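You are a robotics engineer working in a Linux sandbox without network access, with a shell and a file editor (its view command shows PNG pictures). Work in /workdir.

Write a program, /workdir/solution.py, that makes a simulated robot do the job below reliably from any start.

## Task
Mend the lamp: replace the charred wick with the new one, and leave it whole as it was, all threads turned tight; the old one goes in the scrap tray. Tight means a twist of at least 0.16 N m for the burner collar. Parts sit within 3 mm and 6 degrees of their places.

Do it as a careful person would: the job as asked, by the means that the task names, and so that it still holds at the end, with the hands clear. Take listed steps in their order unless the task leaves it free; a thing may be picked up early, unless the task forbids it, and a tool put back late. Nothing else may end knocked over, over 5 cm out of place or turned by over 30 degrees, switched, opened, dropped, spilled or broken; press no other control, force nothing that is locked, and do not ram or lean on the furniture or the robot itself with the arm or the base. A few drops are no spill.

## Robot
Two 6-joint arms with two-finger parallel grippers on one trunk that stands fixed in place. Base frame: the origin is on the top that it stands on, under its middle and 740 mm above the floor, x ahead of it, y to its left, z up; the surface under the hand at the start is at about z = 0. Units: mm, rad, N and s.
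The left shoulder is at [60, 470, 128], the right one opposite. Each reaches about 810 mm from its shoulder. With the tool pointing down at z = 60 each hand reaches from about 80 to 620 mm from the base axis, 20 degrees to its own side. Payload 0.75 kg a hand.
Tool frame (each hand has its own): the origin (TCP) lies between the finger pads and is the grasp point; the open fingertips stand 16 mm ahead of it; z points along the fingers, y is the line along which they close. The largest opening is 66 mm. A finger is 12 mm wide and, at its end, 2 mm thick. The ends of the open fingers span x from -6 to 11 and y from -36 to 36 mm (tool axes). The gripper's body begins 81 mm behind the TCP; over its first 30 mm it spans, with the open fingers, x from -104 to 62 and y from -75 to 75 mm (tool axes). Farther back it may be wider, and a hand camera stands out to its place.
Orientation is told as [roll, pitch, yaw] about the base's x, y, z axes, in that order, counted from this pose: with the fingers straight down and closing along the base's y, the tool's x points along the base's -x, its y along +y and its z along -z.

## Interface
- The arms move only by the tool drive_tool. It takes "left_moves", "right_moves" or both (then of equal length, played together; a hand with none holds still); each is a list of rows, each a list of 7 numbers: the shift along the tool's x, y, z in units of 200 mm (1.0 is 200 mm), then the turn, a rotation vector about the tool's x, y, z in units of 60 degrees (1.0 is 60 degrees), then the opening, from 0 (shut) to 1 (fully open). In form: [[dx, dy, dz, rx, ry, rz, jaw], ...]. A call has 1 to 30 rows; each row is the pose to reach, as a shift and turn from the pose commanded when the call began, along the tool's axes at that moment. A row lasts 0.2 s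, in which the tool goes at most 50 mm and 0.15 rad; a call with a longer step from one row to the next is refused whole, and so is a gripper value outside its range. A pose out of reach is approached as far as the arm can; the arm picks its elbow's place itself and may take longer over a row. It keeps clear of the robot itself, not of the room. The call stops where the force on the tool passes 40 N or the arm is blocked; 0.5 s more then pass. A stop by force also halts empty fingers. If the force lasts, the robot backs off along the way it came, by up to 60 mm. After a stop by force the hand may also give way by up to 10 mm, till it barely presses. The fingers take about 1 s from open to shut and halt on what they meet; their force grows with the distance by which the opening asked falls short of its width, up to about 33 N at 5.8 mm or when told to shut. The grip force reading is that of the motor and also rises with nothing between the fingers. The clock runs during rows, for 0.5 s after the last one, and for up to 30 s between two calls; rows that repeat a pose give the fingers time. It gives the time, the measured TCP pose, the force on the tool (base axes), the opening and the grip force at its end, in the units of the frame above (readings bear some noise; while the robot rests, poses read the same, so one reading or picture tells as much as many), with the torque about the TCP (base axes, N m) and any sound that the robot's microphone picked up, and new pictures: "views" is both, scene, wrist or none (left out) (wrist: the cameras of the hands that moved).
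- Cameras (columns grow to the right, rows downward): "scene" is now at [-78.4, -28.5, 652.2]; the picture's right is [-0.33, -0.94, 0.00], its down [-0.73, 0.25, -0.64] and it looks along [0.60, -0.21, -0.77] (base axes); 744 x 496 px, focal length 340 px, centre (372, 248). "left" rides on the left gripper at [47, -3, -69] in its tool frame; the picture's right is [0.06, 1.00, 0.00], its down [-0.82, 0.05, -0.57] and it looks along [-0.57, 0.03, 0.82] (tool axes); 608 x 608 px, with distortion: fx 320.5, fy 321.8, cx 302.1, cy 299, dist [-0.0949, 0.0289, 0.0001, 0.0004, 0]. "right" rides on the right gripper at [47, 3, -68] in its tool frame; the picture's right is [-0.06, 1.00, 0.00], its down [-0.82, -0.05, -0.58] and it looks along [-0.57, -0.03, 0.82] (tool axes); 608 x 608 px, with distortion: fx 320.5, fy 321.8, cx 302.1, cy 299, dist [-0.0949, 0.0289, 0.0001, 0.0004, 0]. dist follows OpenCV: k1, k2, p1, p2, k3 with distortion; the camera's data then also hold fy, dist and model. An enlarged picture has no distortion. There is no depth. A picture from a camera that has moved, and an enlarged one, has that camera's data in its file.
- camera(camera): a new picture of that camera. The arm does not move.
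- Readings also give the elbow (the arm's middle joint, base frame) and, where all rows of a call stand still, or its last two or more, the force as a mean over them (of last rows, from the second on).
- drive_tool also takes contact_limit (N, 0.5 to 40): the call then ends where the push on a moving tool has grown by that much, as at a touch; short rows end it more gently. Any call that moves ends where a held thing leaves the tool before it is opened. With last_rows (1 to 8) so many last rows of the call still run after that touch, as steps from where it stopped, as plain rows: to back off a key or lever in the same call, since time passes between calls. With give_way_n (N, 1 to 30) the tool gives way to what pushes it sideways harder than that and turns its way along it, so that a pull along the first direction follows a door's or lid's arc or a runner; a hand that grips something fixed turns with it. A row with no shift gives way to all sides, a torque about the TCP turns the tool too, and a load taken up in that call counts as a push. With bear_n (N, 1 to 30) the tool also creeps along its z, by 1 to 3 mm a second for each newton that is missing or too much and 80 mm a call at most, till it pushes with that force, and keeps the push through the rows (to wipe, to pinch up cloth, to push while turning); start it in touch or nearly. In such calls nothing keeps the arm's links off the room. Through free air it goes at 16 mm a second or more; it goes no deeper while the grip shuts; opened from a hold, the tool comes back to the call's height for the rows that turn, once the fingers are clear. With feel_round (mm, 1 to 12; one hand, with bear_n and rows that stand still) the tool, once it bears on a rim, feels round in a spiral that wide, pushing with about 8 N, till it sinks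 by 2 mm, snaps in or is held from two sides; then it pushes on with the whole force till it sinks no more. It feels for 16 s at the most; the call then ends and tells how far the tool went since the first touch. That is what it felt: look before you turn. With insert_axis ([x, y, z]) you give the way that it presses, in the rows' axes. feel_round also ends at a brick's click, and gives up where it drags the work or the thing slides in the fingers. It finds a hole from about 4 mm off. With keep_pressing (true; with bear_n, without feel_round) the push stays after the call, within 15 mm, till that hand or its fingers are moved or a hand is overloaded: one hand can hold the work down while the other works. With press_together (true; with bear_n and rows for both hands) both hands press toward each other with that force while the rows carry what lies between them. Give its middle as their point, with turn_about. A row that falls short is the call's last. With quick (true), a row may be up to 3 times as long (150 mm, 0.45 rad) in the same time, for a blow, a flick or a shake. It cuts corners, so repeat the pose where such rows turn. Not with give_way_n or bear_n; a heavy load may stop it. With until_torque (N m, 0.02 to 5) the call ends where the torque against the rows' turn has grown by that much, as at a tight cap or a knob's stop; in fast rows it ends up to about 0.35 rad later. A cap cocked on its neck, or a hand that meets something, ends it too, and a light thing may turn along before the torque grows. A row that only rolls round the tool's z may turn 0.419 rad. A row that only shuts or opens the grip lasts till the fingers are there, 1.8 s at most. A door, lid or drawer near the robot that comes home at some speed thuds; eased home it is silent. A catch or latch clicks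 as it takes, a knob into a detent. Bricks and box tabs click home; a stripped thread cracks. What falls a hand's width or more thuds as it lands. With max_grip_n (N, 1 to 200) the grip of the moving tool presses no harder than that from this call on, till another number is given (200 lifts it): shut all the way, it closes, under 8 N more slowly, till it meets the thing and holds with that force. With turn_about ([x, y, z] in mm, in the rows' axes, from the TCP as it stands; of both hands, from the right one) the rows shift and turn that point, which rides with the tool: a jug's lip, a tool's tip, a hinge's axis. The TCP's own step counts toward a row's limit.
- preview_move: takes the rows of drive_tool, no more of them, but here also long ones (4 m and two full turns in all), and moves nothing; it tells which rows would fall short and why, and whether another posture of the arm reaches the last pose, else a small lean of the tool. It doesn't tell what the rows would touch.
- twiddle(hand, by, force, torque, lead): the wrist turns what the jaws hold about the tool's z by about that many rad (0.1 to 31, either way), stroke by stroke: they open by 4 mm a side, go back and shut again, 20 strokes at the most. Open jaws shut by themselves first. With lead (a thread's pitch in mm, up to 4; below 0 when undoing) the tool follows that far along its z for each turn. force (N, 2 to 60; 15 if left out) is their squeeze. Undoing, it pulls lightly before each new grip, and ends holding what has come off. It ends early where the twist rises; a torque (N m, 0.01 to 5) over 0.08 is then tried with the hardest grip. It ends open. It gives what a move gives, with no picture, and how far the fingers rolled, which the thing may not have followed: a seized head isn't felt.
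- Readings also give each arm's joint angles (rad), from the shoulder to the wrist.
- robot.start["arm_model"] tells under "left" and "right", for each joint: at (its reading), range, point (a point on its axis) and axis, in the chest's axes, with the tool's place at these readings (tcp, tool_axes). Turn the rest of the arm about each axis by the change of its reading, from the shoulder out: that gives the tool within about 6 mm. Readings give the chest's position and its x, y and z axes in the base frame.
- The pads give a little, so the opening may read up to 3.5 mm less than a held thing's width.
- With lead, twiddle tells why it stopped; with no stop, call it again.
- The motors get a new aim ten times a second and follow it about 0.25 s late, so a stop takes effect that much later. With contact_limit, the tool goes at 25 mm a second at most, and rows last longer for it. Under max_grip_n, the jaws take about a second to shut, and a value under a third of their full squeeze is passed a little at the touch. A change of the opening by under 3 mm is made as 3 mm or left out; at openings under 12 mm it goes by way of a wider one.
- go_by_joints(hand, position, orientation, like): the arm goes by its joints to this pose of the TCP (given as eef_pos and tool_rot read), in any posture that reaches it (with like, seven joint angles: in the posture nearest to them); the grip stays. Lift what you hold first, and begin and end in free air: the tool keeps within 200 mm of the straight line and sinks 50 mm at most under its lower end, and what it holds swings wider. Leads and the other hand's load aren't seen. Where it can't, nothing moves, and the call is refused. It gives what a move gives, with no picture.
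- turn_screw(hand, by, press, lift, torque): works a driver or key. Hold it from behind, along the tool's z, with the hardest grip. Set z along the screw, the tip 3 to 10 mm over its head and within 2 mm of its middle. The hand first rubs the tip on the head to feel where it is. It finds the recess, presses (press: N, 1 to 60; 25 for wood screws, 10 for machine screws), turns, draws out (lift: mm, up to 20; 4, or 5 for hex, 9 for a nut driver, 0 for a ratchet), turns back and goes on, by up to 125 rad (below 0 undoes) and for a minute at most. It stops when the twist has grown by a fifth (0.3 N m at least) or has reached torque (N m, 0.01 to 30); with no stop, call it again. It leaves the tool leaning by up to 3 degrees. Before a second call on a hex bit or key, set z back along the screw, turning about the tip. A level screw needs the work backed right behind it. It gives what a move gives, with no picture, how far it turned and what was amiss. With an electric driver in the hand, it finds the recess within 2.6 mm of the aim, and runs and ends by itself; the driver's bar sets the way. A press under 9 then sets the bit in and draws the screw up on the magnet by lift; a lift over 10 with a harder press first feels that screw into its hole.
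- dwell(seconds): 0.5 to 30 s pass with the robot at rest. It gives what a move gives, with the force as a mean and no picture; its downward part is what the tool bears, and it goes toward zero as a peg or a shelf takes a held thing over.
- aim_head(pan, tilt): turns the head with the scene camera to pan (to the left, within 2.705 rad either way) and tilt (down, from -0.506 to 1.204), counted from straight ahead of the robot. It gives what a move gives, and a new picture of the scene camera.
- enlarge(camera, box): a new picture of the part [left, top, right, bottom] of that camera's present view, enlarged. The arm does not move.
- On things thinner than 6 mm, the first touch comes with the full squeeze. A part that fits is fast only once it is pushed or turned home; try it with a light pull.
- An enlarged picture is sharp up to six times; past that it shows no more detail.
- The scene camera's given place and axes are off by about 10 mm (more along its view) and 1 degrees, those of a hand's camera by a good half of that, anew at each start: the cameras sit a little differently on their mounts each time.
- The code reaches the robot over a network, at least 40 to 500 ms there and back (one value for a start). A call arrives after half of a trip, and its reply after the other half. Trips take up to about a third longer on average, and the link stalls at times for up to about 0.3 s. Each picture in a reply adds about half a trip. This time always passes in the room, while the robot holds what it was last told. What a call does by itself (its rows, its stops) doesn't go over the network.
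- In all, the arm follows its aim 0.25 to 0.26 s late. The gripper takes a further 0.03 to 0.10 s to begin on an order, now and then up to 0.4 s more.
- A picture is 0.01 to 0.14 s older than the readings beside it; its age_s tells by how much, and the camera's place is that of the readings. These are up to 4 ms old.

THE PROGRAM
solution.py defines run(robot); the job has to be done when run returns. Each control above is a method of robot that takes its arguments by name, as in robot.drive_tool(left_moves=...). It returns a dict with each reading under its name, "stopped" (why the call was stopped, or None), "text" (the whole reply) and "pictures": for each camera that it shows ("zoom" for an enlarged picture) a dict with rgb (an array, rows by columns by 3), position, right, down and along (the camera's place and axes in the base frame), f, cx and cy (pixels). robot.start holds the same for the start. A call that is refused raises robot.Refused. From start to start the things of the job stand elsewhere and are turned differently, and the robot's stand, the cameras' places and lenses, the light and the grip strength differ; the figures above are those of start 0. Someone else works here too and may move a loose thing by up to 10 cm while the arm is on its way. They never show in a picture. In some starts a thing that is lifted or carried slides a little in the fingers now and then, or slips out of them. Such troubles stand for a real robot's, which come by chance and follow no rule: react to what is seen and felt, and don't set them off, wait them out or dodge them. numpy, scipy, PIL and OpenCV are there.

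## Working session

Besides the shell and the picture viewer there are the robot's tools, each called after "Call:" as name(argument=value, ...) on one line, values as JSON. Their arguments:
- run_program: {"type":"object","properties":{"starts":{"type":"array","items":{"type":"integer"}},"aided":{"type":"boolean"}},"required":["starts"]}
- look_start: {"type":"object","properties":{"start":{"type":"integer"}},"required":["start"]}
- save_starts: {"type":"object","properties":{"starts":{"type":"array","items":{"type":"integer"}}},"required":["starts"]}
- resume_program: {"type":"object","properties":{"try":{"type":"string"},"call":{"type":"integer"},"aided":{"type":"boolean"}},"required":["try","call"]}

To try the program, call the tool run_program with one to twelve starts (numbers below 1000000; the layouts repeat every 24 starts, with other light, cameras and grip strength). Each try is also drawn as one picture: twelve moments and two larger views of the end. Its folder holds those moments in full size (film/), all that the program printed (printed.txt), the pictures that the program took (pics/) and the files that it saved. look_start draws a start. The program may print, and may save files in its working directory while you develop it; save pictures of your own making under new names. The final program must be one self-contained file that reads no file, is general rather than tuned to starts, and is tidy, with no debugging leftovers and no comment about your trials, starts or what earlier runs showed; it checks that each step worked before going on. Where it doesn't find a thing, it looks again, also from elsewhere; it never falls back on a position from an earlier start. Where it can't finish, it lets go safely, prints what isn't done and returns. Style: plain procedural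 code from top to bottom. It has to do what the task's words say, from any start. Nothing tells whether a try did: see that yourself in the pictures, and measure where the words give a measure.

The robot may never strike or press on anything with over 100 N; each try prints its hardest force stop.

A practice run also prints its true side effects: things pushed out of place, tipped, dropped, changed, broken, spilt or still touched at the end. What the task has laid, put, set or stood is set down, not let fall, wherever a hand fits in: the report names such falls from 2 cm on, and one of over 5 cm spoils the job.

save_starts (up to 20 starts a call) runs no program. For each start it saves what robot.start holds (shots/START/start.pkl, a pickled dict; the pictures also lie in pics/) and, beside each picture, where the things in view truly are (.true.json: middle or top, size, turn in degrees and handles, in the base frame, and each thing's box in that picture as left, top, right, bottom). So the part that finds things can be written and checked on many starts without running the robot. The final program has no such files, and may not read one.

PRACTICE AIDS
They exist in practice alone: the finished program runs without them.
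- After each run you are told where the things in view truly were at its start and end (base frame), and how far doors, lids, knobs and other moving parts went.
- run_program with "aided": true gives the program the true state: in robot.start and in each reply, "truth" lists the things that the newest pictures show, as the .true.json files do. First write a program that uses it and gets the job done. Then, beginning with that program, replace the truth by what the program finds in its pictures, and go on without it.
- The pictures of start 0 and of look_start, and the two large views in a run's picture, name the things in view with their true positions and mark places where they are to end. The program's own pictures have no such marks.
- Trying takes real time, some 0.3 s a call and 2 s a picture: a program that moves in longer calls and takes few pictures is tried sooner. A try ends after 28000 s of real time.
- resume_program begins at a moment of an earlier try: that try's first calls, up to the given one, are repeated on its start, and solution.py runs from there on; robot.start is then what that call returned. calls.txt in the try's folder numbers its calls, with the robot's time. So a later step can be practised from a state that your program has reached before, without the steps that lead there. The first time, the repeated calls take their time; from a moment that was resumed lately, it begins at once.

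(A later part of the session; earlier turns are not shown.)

```bash
cd /workdir; sed -n 1,330p src/g_handle.py
```

```text
# ---------------------------------------------------------------- choosing hands, grips and places

def planned_grip(name, pitch, stance=UP):
    """A part's origin and axis in the tool frame when it is gripped so that the hand has this pitch once it is upright."""
    height, girth = PARTS[name].holds[round(lean(stance) / 90)]
    a = posture("left", UP, pitch).T @ UP
    return SimpleNamespace(o=np.array([float(name != "collar"), 0.0, GRIP_DEPTH]) - a * height, a=a, height=height,
                           girth=girth, opening=min(FULL_OPEN, girth + 26))


def hold_pose(hand, grip, o, spin, a=UP):
    """The tool's pose at which a part in this grip has its origin at o and its axis along a."""
    axes = posture(hand, o, 0, spin)
    axes = swing_onto(axes @ grip.a, a) @ axes
    return o - axes @ grip.o, axes


def make_site(host, o, a, name):
    """A pose for a part, with its host and the height of what it has to be lifted over."""
    return SimpleNamespace(host=host, o=o, a=a, top=top_of(host, name) if host else 30.0)


def site_on(host, name):
    return make_site(host, S.things[host].o + UP * seat_of(name, host), UP, name)


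def present_site(name):
    return make_site(S.things[name].on, *pose_of(name), name)


def over(site, name, grip):
    """The origin of a part above a site at which it is clear, and so are empty fingers that are to take it."""
    low, high = site.o[2] + np.array(extent(name, site.a))
    fingertips = (site.o + site.a * grip.height)[2] - GRIP_DEPTH
    return site.o + UP * (HOVER + max(site.top - low, max(site.top, high) - fingertips))


def spin_at(hand, name, grip, site, least=6.0):
    """The spin at which a hand has most room to work at a site, or None if it has less than the least."""
    best, balls, obstacles = (least, None), hand_balls(grip.opening), bodies(name, site.host)
    along = heading_of(site.a) - heading_of(outward(hand, site.o))
    steep, tight = lean(grip.a, -UP) > 33, least == TIGHT_ROOM
    spins, margin = SPINS + WIDE_SPINS * (steep or tight), 0.06 * (steep and not tight)
    for spin in spins if upright(site.a) or upright(-site.a) else (along % 360 - 180, (along + 180) % 360 - 180):
        poses = [hold_pose(hand, grip, o, spin, site.a) for o in (site.o - 5 * UP, over(site, name, grip) + 3 * UP)]
        if body_height(poses[0]) > 3 + 120 * margin and all(reachable(hand, *pose, margin) for pose in poses):
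            room = min(22, *(clearance(hand, pose, balls, obstacles) for pose in poses))
            if room > least:
                best = max(best, (least + (room - least) / (1 + abs(spin) / 400), spin), key=lambda choice: choice[0])
            if room >= 22:
                break
    return best[1]


def ways_to_take(name, site, least=6.0, dips=DIPS):
    """The hands and grips that can take a part from a site, the best first.

    A part that is not upright is taken with the hand dipped toward its top, which leaves less to turn.
    """
    angle, pitches = lean(site.a), []
    if angle < 45:
        pitches += PARTS[name].pitches
    if not upright(site.a):
        pitches += [side * (angle - dip) for dip in dips for side in (1, -1) if dip < angle]
    grips = [planned_grip(name, pitch, site.a) for pitch in pitches]
    return [(hand, grip) for grip in grips for hand in sorted(HANDS, key=lambda hand: hand != S.main)
            if spin_at(hand, name, grip, site, least) is not None]


def free_places(name, hands):
    """Bare places on the table with room round them, the handiest for these hands first."""
    places = S.bare[on_table(S.bare, 70)]
    cost = np.linalg.norm(places - S.things["lamp"].o, axis=1)
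    for hand in hands:
        reach = np.linalg.norm((places - SHOULDER[hand])[:, :2], axis=1)
        cost += 2 * np.maximum(reach - 430, 0) + 4 * np.maximum(300 - reach, 0)
    for shape, o, _ in bodies(name):
        least = OBSTACLE_RADIUS.get(shape, SHAPES[shape].radius) + SHAPES[shape_of(name)].radius + 30
        wanted = 250 if "chimney" in (name, shape) and o[2] < 50 else least + 60
        away = np.linalg.norm((places - o)[:, :2], axis=1)
        cost += np.where(away < least, np.inf, 5 * np.maximum(wanted - away, 0))
    cost += 5 * np.maximum(170 - np.linalg.norm(places, axis=1), 0)
    found = []
    while len(found) < 24 and len(cost) and np.isfinite(cost.min()):
        found.append(places[cost.argmin()])
        cost[np.linalg.norm(places - found[-1], axis=1) < 35] = np.inf
    return found


def settled(name, o, a):
    """The pose in which a part comes to rest when it is let go on the table."""
    if lean(a) < 60 and name != "spreader":
        return at(o, 0), UP
    axis = leaning(PARTS[name].side, heading_of(a)) if lean(a) < 150 else -UP
    return resting(name, o + a * SHAPES[shape_of(name)].top / 2, axis), axis


def is_ready(name, site):
    """Whether a part can go to its goal from a site; only the spreader, which can't stand, does so from its side."""
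    return lean(site.a) < (100 if name == "spreader" else 45)


def ways_to_goal(name, ways, goal):
    return [(hand, grip) for hand, grip in ways
            if lean(grip.a, -UP) < 55 and spin_at(hand, name, grip, site_on(goal, name)) is not None]


def can_go_on(name, site, goal):
    """Whether a part that is let go at a table site can be taken from there, and to its goal if that comes next."""
    site = make_site(None, *settled(name, site.o, site.a), name)
    ways = ways_to_take(name, site, dips=DIPS[:2])
    return bool(ways_to_goal(name, ways, goal) if goal and is_ready(name, site) else ways)


def plan_to_table(name, ways, goal):
    """One of the ways to hold a part, and the table site at which it is let go as nearly upright as can be."""
    places = free_places(name, {hand for hand, _ in ways[:1]} | set(HANDS if goal else ()))
    for angle in (*PARTS[name].leans, *(PARTS[name].side + np.array([0, 14, 26])), 180):
        for place in places:
            for a in [leaning(angle, heading) for heading in range(0, 360, 30 if angle % 180 else 360)]:
                site = make_site(None, resting(name, place, a), a, name)
                way = next((way for way in ways if spin_at(way[0], name, way[1], site) is not None), None)
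                if way and can_go_on(name, site, goal):
                    return *way, site
    raise Trouble(f"no hand can carry the {name} to the {goal or 'table'}")


def plan_carry(name, goal):
    """Who takes a part, in what grip and where to: to its goal, or to the table to stand it up or to change hands."""
    source = present_site(name)
    ways = ways_to_take(name, source) or ways_to_take(name, source, TIGHT_ROOM)
    direct = goal and is_ready(name, source) and ways_to_goal(name, ways, goal)
    return (*direct[0], site_on(goal, name)) if direct else plan_to_table(name, ways[:6], goal)


# ---------------------------------------------------------------- picking and placing

def approach(hand, name, grip, host):
    """Brings the hand over a part, or with the part over its seat on a host, till that shows right below it."""
    for _ in range(5):
        site, before = site_on(host, name) if held(hand) else present_site(name), S.things[host].o
        spin = spin_at(hand, name, grip, site)
        spin = spin_at(hand, name, grip, site, TIGHT_ROOM) if spin is None else spin
        if spin is None:
            raise Trouble(f"the {hand} hand can't get at the {host}")
        take_turn(hand)
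        travel(hand, hold_pose(hand, grip, over(site, name, grip), spin, site.a))
        pic = find(hand, host)
        if pic is None and host == name:
            raise Trouble(f"the {name} is not where it was")
        if pic is None:
            search(host)
        elif gap(before, S.things[host].o) < 15:
            return spin, pic
    raise Trouble(f"the {host} keeps moving")


def fit_held(hand, pic, o, a, slack=(5, 0.5, 5), tilt=(0.7, 5)):
    """Fits the held part in the tool frame, where it can hardly move but along the pads."""
    name, (p, axes) = held(hand), pic["tool"]
    others = [(shape, axes.T @ (origin - p), axes.T @ axis) for shape, origin, axis in bodies(name)]
    return refine(placed(pic, *S.arm[hand].mount), [(shape_of(name), 0.0)], o, a, others, slack, tilt)


def refit_held(hand, pic, fit):
    """The best of a fit of the held part and of others in which it has slid or swung between the pads."""
    height = S.things[held(hand)].height
    middle, axis = fit.o + fit.a * height, fit.a
    for angle in np.radians([0, 9, -9, 18, -18]):
        for slide in ((0, 0, 0), (0, 0, 4), (0, 0, -4), (0, 0, 9), (4, 0, 0), (-4, 0, 0)):
            a = turn([0, angle, 0]) @ axis
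            other = fit_held(hand, pic, middle + slide - a * height, a)
            fit = other if other.quality > fit.quality + 0.05 else fit
    return fit


def check_load(hand, pic):
    """Makes sure that the part is still between the fingers, and notes it if it has slid there."""
    name = held(hand)
    thing, seen = S.things[name], S.things[name].seen
    if width(hand) < min(3.0, thing.girth / 2):
        raise Trouble(f"the {name} slipped out")
    fit = fit_held(hand, pic, seen.o, seen.a)
    if fit.quality < 0.8 * seen.quality:
        fit = refit_held(hand, pic, fit)
    slid = np.linalg.norm(fit.o - seen.o) > 1.2 or lean(fit.a, seen.a) > 2.0
    say('load',name,'q %.2f/%.2f'%(fit.quality,seen.quality),fit.o-seen.o,'%.1f'%lean(fit.a,seen.a),'SLID'*bool(slid),'w',width(hand),pose_of(name)[0],tr(name)) #D
    if slid and fit.quality > 0.55 * seen.quality:
        thing.o, thing.a, thing.seen = thing.o + fit.o - seen.o, swing_onto(seen.a, fit.a) @ thing.a, fit


def lower_onto(hand, name, grip, spin, above=22.0):
    """Lowers the open fingers round a part, looking on the way; returns the last picture."""
    for attempt in range(9):
        o, a = pose_of(name)
        move(hand, hold_pose(hand, grip, o + UP * above * (attempt == 0), spin, a), speed=8)
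        pic = find(hand, host_of(name), 60)
        if pic is None or gap(o, pose_of(name)[0]) > 15:
            raise Trouble(f"the {name} is no longer under the hand")
        o, a = pose_of(name)
        miss = hold_pose(hand, grip, o, spin, a)[0] - tool(hand)[0]
        say('  miss',miss) #D
        if np.linalg.norm(miss * [1, 1, 0.7]) < 1.0 + 0.2 * attempt:
            return pic
    raise Trouble(f"the fingers didn't get round the {name}")


def close_on(hand, name, grip, force):
    set_jaws(hand, 0, force)
    if abs(width(hand) - grip.girth) > 4:
        raise Trouble(f"the fingers closed to {width(hand):.0f} mm on the {name}")


def take_over(hand, name, grip):
    """Notes how a part that has just been gripped sits in the fingers, which have drawn it to their middle."""
    pic = look(hand)
    (o, a), (p, axes) = pose_of(name), pic["tool"]
    middle, a = axes.T @ (o + a * grip.height - p) * [1, 0, 1], unit(axes.T @ a * [1, 0, 1])
    S.things[name] = thing = SimpleNamespace(**{**vars(grip), "on": hand, "o": middle - a * grip.height, "a": a})
    thing.refuges = list(HOSTS) if name == "spreader" else []
    fit = fit_held(hand, pic, thing.o, thing.a, (1.5, 1.5, 0.7), 0.4)
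    thing.seen = fit_held(hand, pic, fit.o, fit.a)
    other = refit_held(hand, pic, thing.seen)
    say('took',name,'w',width(hand),thing.o,'tight',fit.o-thing.o,'%.1f'%lean(fit.a,thing.a),'q',fit.quality,'loose',thing.seen.o-thing.o,'%.1f'%lean(thing.seen.a,thing.a),'q',thing.seen.quality,other.quality,tr(name)) #D
    if other.quality > fit.quality + 0.1:
        fit = thing.seen = other
    thing.o, thing.a = fit.o, fit.a


def lift_clear(hand, name, top):
    o, a = pose_of(name)
    lift(hand, top + HOVER - o[2] - extent(name, a)[0])
    check_load(hand, look(hand))


def pick(hand, name, grip):
    """Takes a part in a grip and lifts it clear."""
    host, top = host_of(name), present_site(name).top
    calibrate(hand)
    set_jaws(hand, grip.opening)
    spin, pic = approach(hand, name, grip, host)
    thing = S.things[name]
    if host != name and thing.o[:2].any():
        fit = fit_on_host(pic, name, host, [(thing.o + UP * shift, thing.a) for shift in (0, 3, -3)], 4.0, 6.0)
        if fit is None:
            raise Trouble(f"the {name} is not where it was")
        note_on_host(name, host, fit)
    lower_onto(hand, name, grip, spin)
    if name == "collar" and host == "lamp" and S.things[name].o[2] < THREAD_START + 3:
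        unscrew(hand, grip)
    else:
        close_on(hand, name, grip, PARTS[name].force)
        take_over(hand, name, grip)
    lift_clear(hand, name, top)


def line_of(site):
    """The origin from which heights at a site count, the way up there, and the axis that the part is to have."""
    o, a = pose_of(site.host) if site.host else (site.o, UP)
    return o, a, a if site.host else site.a


def height_over(name, site):
    return pose_of(name)[0][2] - line_of(site)[0][2]


def steer(hand, site, height, spin, speed, free=False, aside=0.0):
    """Moves the held part's foot to a height over a site and looks; returns by how much it misses that place."""
    name, (o, up, a) = held(hand), line_of(site)
    move(hand, hold_pose(hand, S.things[name], o + up * height + aside, spin, a), speed, free)
    pic = look(hand)
    fit = site.host in HOSTS and best_of(site.host, [fit_thing(pic, site.host, S.things[site.host].o)])
    say('host',fit and fit.quality,fit and fit.o-S.things[site.host].o,fit and lean(fit.a)) #D
    if fit:
        S.things[site.host].o, S.things[site.host].a = fit.o, fit.a
    check_load(hand, pic)
    o, up, _ = line_of(site)
    st(hand,'steer',name,height,'miss',pose_of(name)[0] - (o + up * height + aside)) #D
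    return pose_of(name)[0] - (o + up * height + aside)


def descend(hand, site, height, spin):
    """Lowers the held part along a host's axis in short steps."""
    start = height_over(held(hand), site)
    for level in np.linspace(start, height, int(np.ceil((start - height) / 13)) + 1)[1:] if start > height + 1 else ():
        if steer(hand, site, level, spin, 4)[2] > 4:
            raise Trouble(f"the {held(hand)} sticks on its way down")


def thread(hand, site, entry, spin):
    """Gets the held part's foot past an entry; after meeting a rim it allows for the drift and tries a little aside."""
    name, drifts = held(hand), [np.zeros(3)]
    middle = S.things["new wick"].aside if name == "collar" else np.zeros(3)
    for ahead, sideways in ENTRY_TRIES:
        forth = unit(at(tool(hand)[1][:, 0], 0))
        aside = middle + ahead * forth + sideways * np.cross(UP, forth) - at(np.mean(drifts, 0), 0)
        for attempt in range(5):
            miss = steer(hand, site, entry + 4.5, spin, 5, True, aside)
            if np.linalg.norm(miss[:2]) < 0.6 + 0.1 * attempt and miss[2] < 3:
                break
        for depth in (0.5, 3.0, 4.5) if name == "collar" else (3.0, 5.0):
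            miss = steer(hand, site, entry - depth, spin, 2.5, aside=aside)
            if depth - miss[2] > 1.8:
                return
            if miss[2] > 2 and miss[2] - depth < 1:
                break
        say('RIM',name,entry,aside,miss) #D
        drifts.append(np.clip(miss, -1, 1))
        lift(hand, 4, speed=3)
    raise Trouble(f"the {name} doesn't go onto the {site.host}")


def set_down(hand, site, seat, spin):
    """Lowers the held part till it bears on something; on a host that has to be near the height of its seat."""
    name = held(hand)
    steer(hand, site, seat + 5, spin, 5)
    for depth in range(-2, 11 if site.host in HOSTS else 25, 2):
        before = height_over(name, site)
        short = steer(hand, site, min(seat - depth, before - 2), spin, 2.5)[2]
        height = height_over(name, site)
        if short > 1.6 and -0.8 < height - before < 1.2 and (short > 3.5 or height < seat + 1.2):
            follow(hand, [S.arm[hand].q], free=False)
            if abs(height - seat) > (2.5 if site.host in HOSTS else 8 if site.host else 25):
                raise Trouble(f"the {name} bears on something {height - seat:.0f} mm above its place")
            return
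    raise Trouble(f"the {name} found nothing to stand on")
```

```bash
cd /workdir; sed -n 331,560p src/g_handle.py; cat src/h_job.py src/dev.py src/ex.py src/x5.py tools/mk.sh tools/ed.py tools/rep.sh
```

```text
def let_go(hand, name, grip, site):
    """Opens the fingers, draws them up clear of the part, and checks that it stays at its site."""
    host, (o, a) = site.host, pose_of(name)
    set_jaws(hand, grip.opening)
    if host in HOSTS:
        add_thing(name, UP * seat_of(name, host), on=host)
    else:
        origin, axis = settled(name, o, a)
        add_thing(name, origin + UP * TRAY_FLOOR * (host == "tray"), axis, host)
    lift(hand, max(site.top, o[2] + SHAPES[shape_of(name)].top) + HOVER + 16 - tool(hand)[0][2], speed=10)
    pic = find(hand, host_of(name))
    if pic and host in HOSTS:
        fit = fit_on_host(pic, name, host, [(UP * (seat_of(name, host) + rise), UP) for rise in (0, -4, 4, 8)])
        pic = fit and note_on_host(name, host, fit)
    say('PUT',name,host,tr(name),tr('lamp')) #D
    if not pic:
        raise Trouble(f"the {name} doesn't sit as it should on the {host or 'table'}")


def put(hand, name, site):
    """Carries the held part to a site and sets it down there."""
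    host, grip = site.host, S.things[name]
    if host:
        spin = approach(hand, name, grip, host)[0]
    else:
        spin = spin_at(hand, name, grip, site, TIGHT_ROOM)
        if spin is None:
            raise Trouble(f"the {hand} hand can't set the {name} down")
        take_turn(hand)
        travel(hand, hold_pose(hand, grip, over(site, name, grip), spin, site.a))
    check_load(hand, look(hand))
    seat = seat_of(name, host) if host else 0.0
    for entry in {"lamp": PARTS[name].entries, "block": (BLOCK_TOP,)}.get(host, ()):
        descend(hand, site, entry + 10, spin)
        thread(hand, site, entry, spin)
    if host == "lamp":
        descend(hand, site, seat + 10, spin)
    set_down(hand, site, seat, spin)
    let_go(hand, name, grip, site)


def free_hands():
    """After a mishap: sets a part that is still held aside, and raises the open hands.

    The spreader, which can't stand on the table, is first tried in its block and on the lamp.
    """
    for hand in HANDS:
        name = held(hand)
        if name:
            set_jaws(hand, 0)
        if name and width(hand) > 3:
            grip, o = S.things[name], pose_of(name)[0]
            lift_clear(hand, name, max(top_of(host, name) * (gap(o, S.things[host].o) < 100) for host in HOSTS))
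            put(hand, name,
                site_on(grip.refuges.pop(), name) if grip.refuges else plan_to_table(name, [(hand, grip)], None)[2])
        elif name:
            add_thing(name, *pose_of(name))
        set_jaws(hand, min(FULL_OPEN, width(hand) + 26) if width(hand) > 3 else FULL_OPEN)
        lift(hand, 280 - tool(hand)[0][2], speed=10)


def in_the_way(name):
    """Another part that stands on the table so that no hand can take this one, or None."""
    site = present_site(name)
    for other in [] if ways_to_take(name, site) else [part for part in PARTS if part != name]:
        if other in S.things and S.things[other].on is None and upright(S.things[other].a):
            thing = S.things.pop(other)
            ways, S.things[other] = ways_to_take(name, site), thing
            if ways and ways_to_take(other, present_site(other)):
                return other
    return None


def may_stay(name, goal):
    """Whether a part has come to rest at its goal after a mishap; the spreader may as well wait on the table."""
    thing = S.things[name]
    if thing.on in HOSTS:
        return thing.on == goal and not thing.o[:2].any()
    return (thing.on, goal) in (("tray", "tray"), (None, "block"))


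def bring(name, goal):
    """Takes a part to the lamp, the block, the tray or (None) a free place on the table, through any mishaps."""
    trouble = None
    for _ in range(12):
        try:
            if trouble:
                free_hands()
                locate(name)
                if may_stay(name, goal):
                    return
            trouble = None
            other = in_the_way(name)
            if other:
                bring(other, None)
            hand, grip, site = plan_carry(name, goal)
            say('PLAN',name,goal,hand,round(lean(grip.a,-UP)),site.host,site.o,round(lean(site.a))) #D
            pick(hand, name, grip)
            put(hand, name, site)
            if site.host == goal and upright(S.things[name].a):
                return
        except Trouble as error:
            say('TROUBLE',error) #D
            trouble = error
    raise trouble or Trouble(f"the {name} doesn't get to the {goal or 'table'}")


# ---------------------------------------------------------------- the collar's thread

def spin_of(hand):
    return -SIDE[hand] * np.degrees(S.arm[hand].q[5] + S.arm[hand].errors[5])


def roll(hand, degrees, step=19.0):
    """Turns the wrist alone, anticlockwise from above; returns the twist against it in N m."""
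    learn_lead(hand)
    arm, count = S.arm[hand], int(abs(degrees) / step) + 1
    change = -SIDE[hand] * np.radians(degrees) * np.eye(6)[5]
    send(hand, [arm.aim + change * (k + 1) / count for k in range(count)] + [arm.aim + change])
    return -np.sign(degrees) * S.readings[hand + "_torque"][2]


def roll_until(hand, steps, limit):
    """Rolls by steps till the twist reaches a limit; returns the twists that were felt."""
    twists = []
    for step in steps:
        twists.append(roll(hand, step, 11))
        st(hand,'roll',step,twists[-1]) #D
        if twists[-1] > limit:
            break
    return twists


def collar_height(pic, guesses):
    fit = fit_on_host(pic, "collar", "lamp", [(UP * height, UP) for height in guesses])
    if fit is None:
        raise Trouble("the collar is not on the lamp's neck")
    return fit.o[2]


def grip_collar(hand, grip, spin, force):
    """Takes a new hold of the collar's ring with the wrist at a spin; returns how far the collar is above its seat."""
    collar, seat = S.things["collar"], PARTS["collar"].seat
    set_jaws(hand, FULL_OPEN)
    roll(hand, spin - spin_of(hand))
    height = collar_height(lower_onto(hand, "collar", grip, spin, 0), (seat, seat + 2.5, THREAD_START))
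    collar.o = UP * np.clip(height, seat, THREAD_START)
    close_on(hand, "collar", grip, force)
    return height - seat


def comes_off(hand):
    """Tries the gripped collar with a light pull."""
    pose, collar = tool(hand), S.things["collar"]
    lift(hand, 7, speed=2)
    before, collar.o = collar.o, collar.o + UP * (tool(hand)[0][2] - pose[0][2])
    pic = find(hand, "lamp", 40)
    fit = pic and fit_on_host(pic, "collar", "lamp", [(UP * (THREAD_START + rise), UP) for rise in (-2, 1, 4, 7, 10)], 1.5)
    st(hand,'pull',fit and fit.o,tr('lamp')) #D
    if fit and fit.o[2] > THREAD_START + 1.5:
        collar.o = UP * fit.o[2]
        return True
    collar.o = before
    move(hand, pose, speed=2, free=False)
    return False


def unscrew(hand, grip):
    """Turns the collar till it comes free, and ends holding it."""
    height = S.things["collar"].o[2] - PARTS["collar"].seat
    for _ in range(14):
        firm = height < 0.7
        height = grip_collar(hand, grip, -STROKE / 2, 33 if firm else 18)
        if height > 3.9 and comes_off(hand):
            set_jaws(hand, 0, PARTS["collar"].force)
            return take_over(hand, "collar", grip)
        steps = [4] * 5 + [20 if firm or height > 3.2 else 40] * 10
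        roll_until(hand, np.array(steps)[np.cumsum(steps) <= STROKE], STUCK if firm else SNUG + 0.12)
        roll(hand, -2)
    raise Trouble("the collar doesn't come off its thread")


def screw_down():
    """Turns the collar down its thread with a light grip and then, by small steps, tight."""
    ways = ways_to_take("collar", present_site("collar")) or ways_to_take("collar", present_site("collar"), TIGHT_ROOM)
    if not ways:
        raise Trouble("no hand can get at the collar")
    (hand, grip), snug = ways[0], False
    set_jaws(hand, FULL_OPEN)
    lower_onto(hand, "collar", grip, approach(hand, "collar", grip, "lamp")[0])
    for _ in range(16):
        if not snug:
            grip_collar(hand, grip, STROKE / 2, 12)
            snug = roll_until(hand, [-20] * int(STROKE / 20), SNUG)[-1] > SNUG
            continue
        height = grip_collar(hand, grip, 20, 33)
        twists = roll_until(hand, [-1.5] * 26, TIGHT)
        roll(hand, 2)
        say('TIGHT',height,np.array(twists)*100,tr('collar'),tr('lamp')) #D
        snug = twists[-1] > TIGHT or min(twists[-12:]) > SNUG + 0.08
        if snug and height > 1.5:
            raise Trouble("the collar binds above its seat")
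        if snug:
            set_jaws(hand, FULL_OPEN)
            S.things["collar"].o = UP * PARTS["collar"].seat
            return lift(hand, 80, speed=10)
    raise Trouble("the collar doesn't get tight")


def tighten():
    """Screws the collar down; if that goes wrong twice running, sets it on anew."""
    for attempt in range(4):
        try:
            return screw_down()
        except Trouble as error:
            say('TROUBLE',error) #D
            trouble = error
        free_hands()
        locate("collar")
        if attempt % 2 or S.things["collar"].on != "lamp" or S.things["collar"].o[:2].any():
            bring("collar", "lamp")
    raise trouble


# ---------------------------------------------------------------- the job

STEPS = [
    ("take the chimney off", "chimney", None),
    ("take the gallery off", "gallery", None),
    ("stand the flame spreader in its block", "spreader", "block"),
    ("unscrew the collar", "collar", None),
    ("put the charred wick in the scrap tray", "old wick", "tray"),
    ("put the new wick on", "new wick", "lamp"),
    ("screw the collar on tight", "collar", "lamp"),
    ("put the flame spreader back", "spreader", "lamp"),
    ("put the gallery back", "gallery", "lamp"),
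    ("put the chimney back", "chimney", "lamp"),
]


def lay_down(hand):
    """Lowers what a hand holds straight down till it bears on something, and lets go of it."""
    (p, axes), (o, a) = tool(hand), pose_of(held(hand))
    try:
        send(hand, [joints_for(hand, p - UP * depth, axes)
                    for depth in np.linspace(0, o[2] + extent(held(hand), a)[0], 30)], contact_limit=15)
    except Trouble as trouble:
        print(f"While laying the {held(hand)} down: {trouble}.")
    set_jaws(hand, FULL_OPEN)
    add_thing(held(hand), *pose_of(held(hand)))


def clear_away():
    """Leaves both hands empty and at rest, as far as that can be done safely."""
    for attempt in range(6):
        try:
            for hand in HANDS:
                if attempt > 3 and held(hand):
                    lay_down(hand)
            free_hands()
            for hand in HANDS:
                rest(hand)
            return
        except Trouble as trouble:
            print(f"While clearing away: {trouble}.")


def run(robot):
    S.robot, S.readings, S.arm, S.things, S.leaflet = robot, robot.start, {}, {}, None
    to_do = list(STEPS)
    try:
        for hand in HANDS:
            set_up_arm(hand)
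            calibrate_mount(hand)
        survey()
        while to_do:
            _, name, goal = to_do[0]
            bring(name, goal)
            if (name, goal) == ("collar", "lamp"):
                tighten()
            to_do.pop(0)
    except Trouble as trouble:
        print(f"Stopped: {trouble}. Not done: {'; '.join(step[0] for step in to_do)}.")
    else:
        print("The lamp has its new wick and is whole again; the charred wick is in the scrap tray.")
    if len(S.arm) == len(HANDS):
        clear_away()


import pickle
LOG=[]; TRUTH={}; TAG=['']; OUT=[]
_command=command
def note_truth(r):
    for t in r.get('truth') or []:
        if 'centre' in t: TRUTH[t['name']]=t
def snap():
    import copy
    return copy.deepcopy({k:v for k,v in vars(S).items() if k not in ('robot','readings','scene')})
def command(name,**kw):
    before=snap()
    r=_command(name,**kw); note_truth(r)
    pics={c:dict(p,rgb=cv2.imencode('.jpg',p['rgb'],[1,97,cv2.IMWRITE_JPEG_SAMPLING_FACTOR,cv2.IMWRITE_JPEG_SAMPLING_FACTOR_444])[1]) for c,p in r.get('pictures',{}).items() if 'rgb' in p}
    import sys
    f=sys._getframe(1); chain=[]
    while f and f.f_code.co_name!='run': chain.append(f.f_code.co_name); f=f.f_back
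    LOG.append(dict(name=name,tag=TAG[0],chain='<'.join(chain),kw=kw,text=r.get('text'),pics=pics,state={k:v for k,v in S.readings.items() if k not in('pictures','text','truth')},truth=dict(TRUTH),S=before))
    if r.get('stopped'): say('STOPPED',name,r['stopped'])
    if r.get('sound') or r.get('sounds'): say('SOUND',r.get('sound'),r.get('sounds'))
    return r
def say(*a):
    np.set_printoptions(suppress=True,precision=2,linewidth=200)
    OUT.append('[%d %.0fs] '%(len(LOG),S.readings['t'])+' '.join(('%.2f'%x if isinstance(x,float) else str(x.round(1)).replace('  ',' ') if isinstance(x,np.ndarray) else str(x)) for x in a))
def save():
    pickle.dump(LOG,open('log.pkl','wb')); open('say.txt','w').write('\n'.join(OUT)+'\n')
    pickle.dump(dict(S=snap(),state={k:v for k,v in S.readings.items() if k not in('pictures','text','truth')},truth=TRUTH),open('end.pkl','wb'))
NAMES={'lamp':'oil lamp base','tray':'scrap tray','block':'spreader block','new wick':'new wick','old wick':'charred wick','chimney':'glass chimney','gallery':'chimney gallery','collar':'burner collar','spreader':'flame spreader'}
def T(n):
    t=TRUTH.get(NAMES[n])
    return np.full(3,np.nan) if t is None else np.array([*t['centre'][:2],t['foot_top_z'][0]],float)
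def tr(n):
    t=TRUTH.get(NAMES[n]); return '' if t is None else 'true %s y%d t%d'%(T(n).astype(int),t['yaw'],t['tilt'])
def st(h,*tag):
    r=S.readings; q=S.arm[h].q
    say(*tag,tool(h)[0],'F',np.array(r[h+'_wrist_force']),'Tz',r[h+'_torque'][2],'spin %.1f lag %.0f'%(np.degrees(q[5])*SIDE[h],1000*(S.arm[h].aim[5]-q[5])*SIDE[h]),'w',r[h+'_grip_width'],r[h+'_finger_force'])


job=run
def run(robot):
    try: note_truth(robot.start); job(robot)
    except Exception:
        import traceback; say(traceback.format_exc()); print(traceback.format_exc()[-300:])
    save()


import sys as _sys
DONE=set(); _take_over=take_over; _follow=follow; RNG=[None]; ARMED={}
def take_over(hand,name,grip):
    _take_over(hand,name,grip)
    f=_sys._getframe(1)
    while f.f_code.co_name!='bring': f=f.f_back
    key=(name,f.f_locals.get('goal'))
    if RNG[0] is None: RNG[0]=np.random.default_rng(int(1000*abs(S.things['lamp'].o[0]))%9973)
    if key not in DONE: ARMED[hand]=(tool(hand)[0],RNG[0].uniform(30,90))
    DONE.add(key)
def follow(hand,path,free=True):
    if hand in ARMED and held(hand):
        p0,D=ARMED[hand]; name=held(hand)
        for i,q in enumerate(path):
            if np.linalg.norm(true_pose(hand,q)[0]-p0)>D:
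                del ARMED[hand]; _follow(hand,path[:i+1]); say('DROP',name,'%.0f'%D,pose_of(name)[0])
                set_jaws(hand,S.things[name].girth+8); set_jaws(hand,0)
                raise Trouble('test drop')
    _follow(hand,path,free)
#!/bin/bash
cd /workdir/src; cat a_const.py a2_shapes.py b_geom.py c_see.py d_arm.py e_world.py f_find.py g_handle.py h_job.py "$@" > ../solution.py; python3 -m py_compile ../solution.py
def sub(f,a,b,n=1):
    s=open('/workdir/src/'+f).read(); assert s.count(a)>=1,(f,a); open('/workdir/src/'+f,'w').write(s.replace(a,b) if n==0 else s.replace(a,b,n))
def between(f,a,b,new):
    s=open('/workdir/src/'+f).read(); i=s.index(a); j=s.index(b,i) if b else len(s); open('/workdir/src/'+f,'w').write(s[:i]+new+s[j:])
#!/bin/bash
# rep.sh RUN : the notable lines of a run
for d in /workdir/runs/$1*; do echo "== $(basename $d) rims $(grep -c RIM $d/say.txt) slid $(grep -c SLID $d/say.txt)"; grep -E "TROUBLE|STOPPED|SOUND|RIM|sees|Error|${2:-XXXX}" $d/say.txt | grep -v "TROUBLE the .* arm was stopped" | sed -e 's/drive_tool stopped in//' -e 's/; the commanded pose is now the measured one//' | cut -c1-190 | head -${3:-24}; done
```

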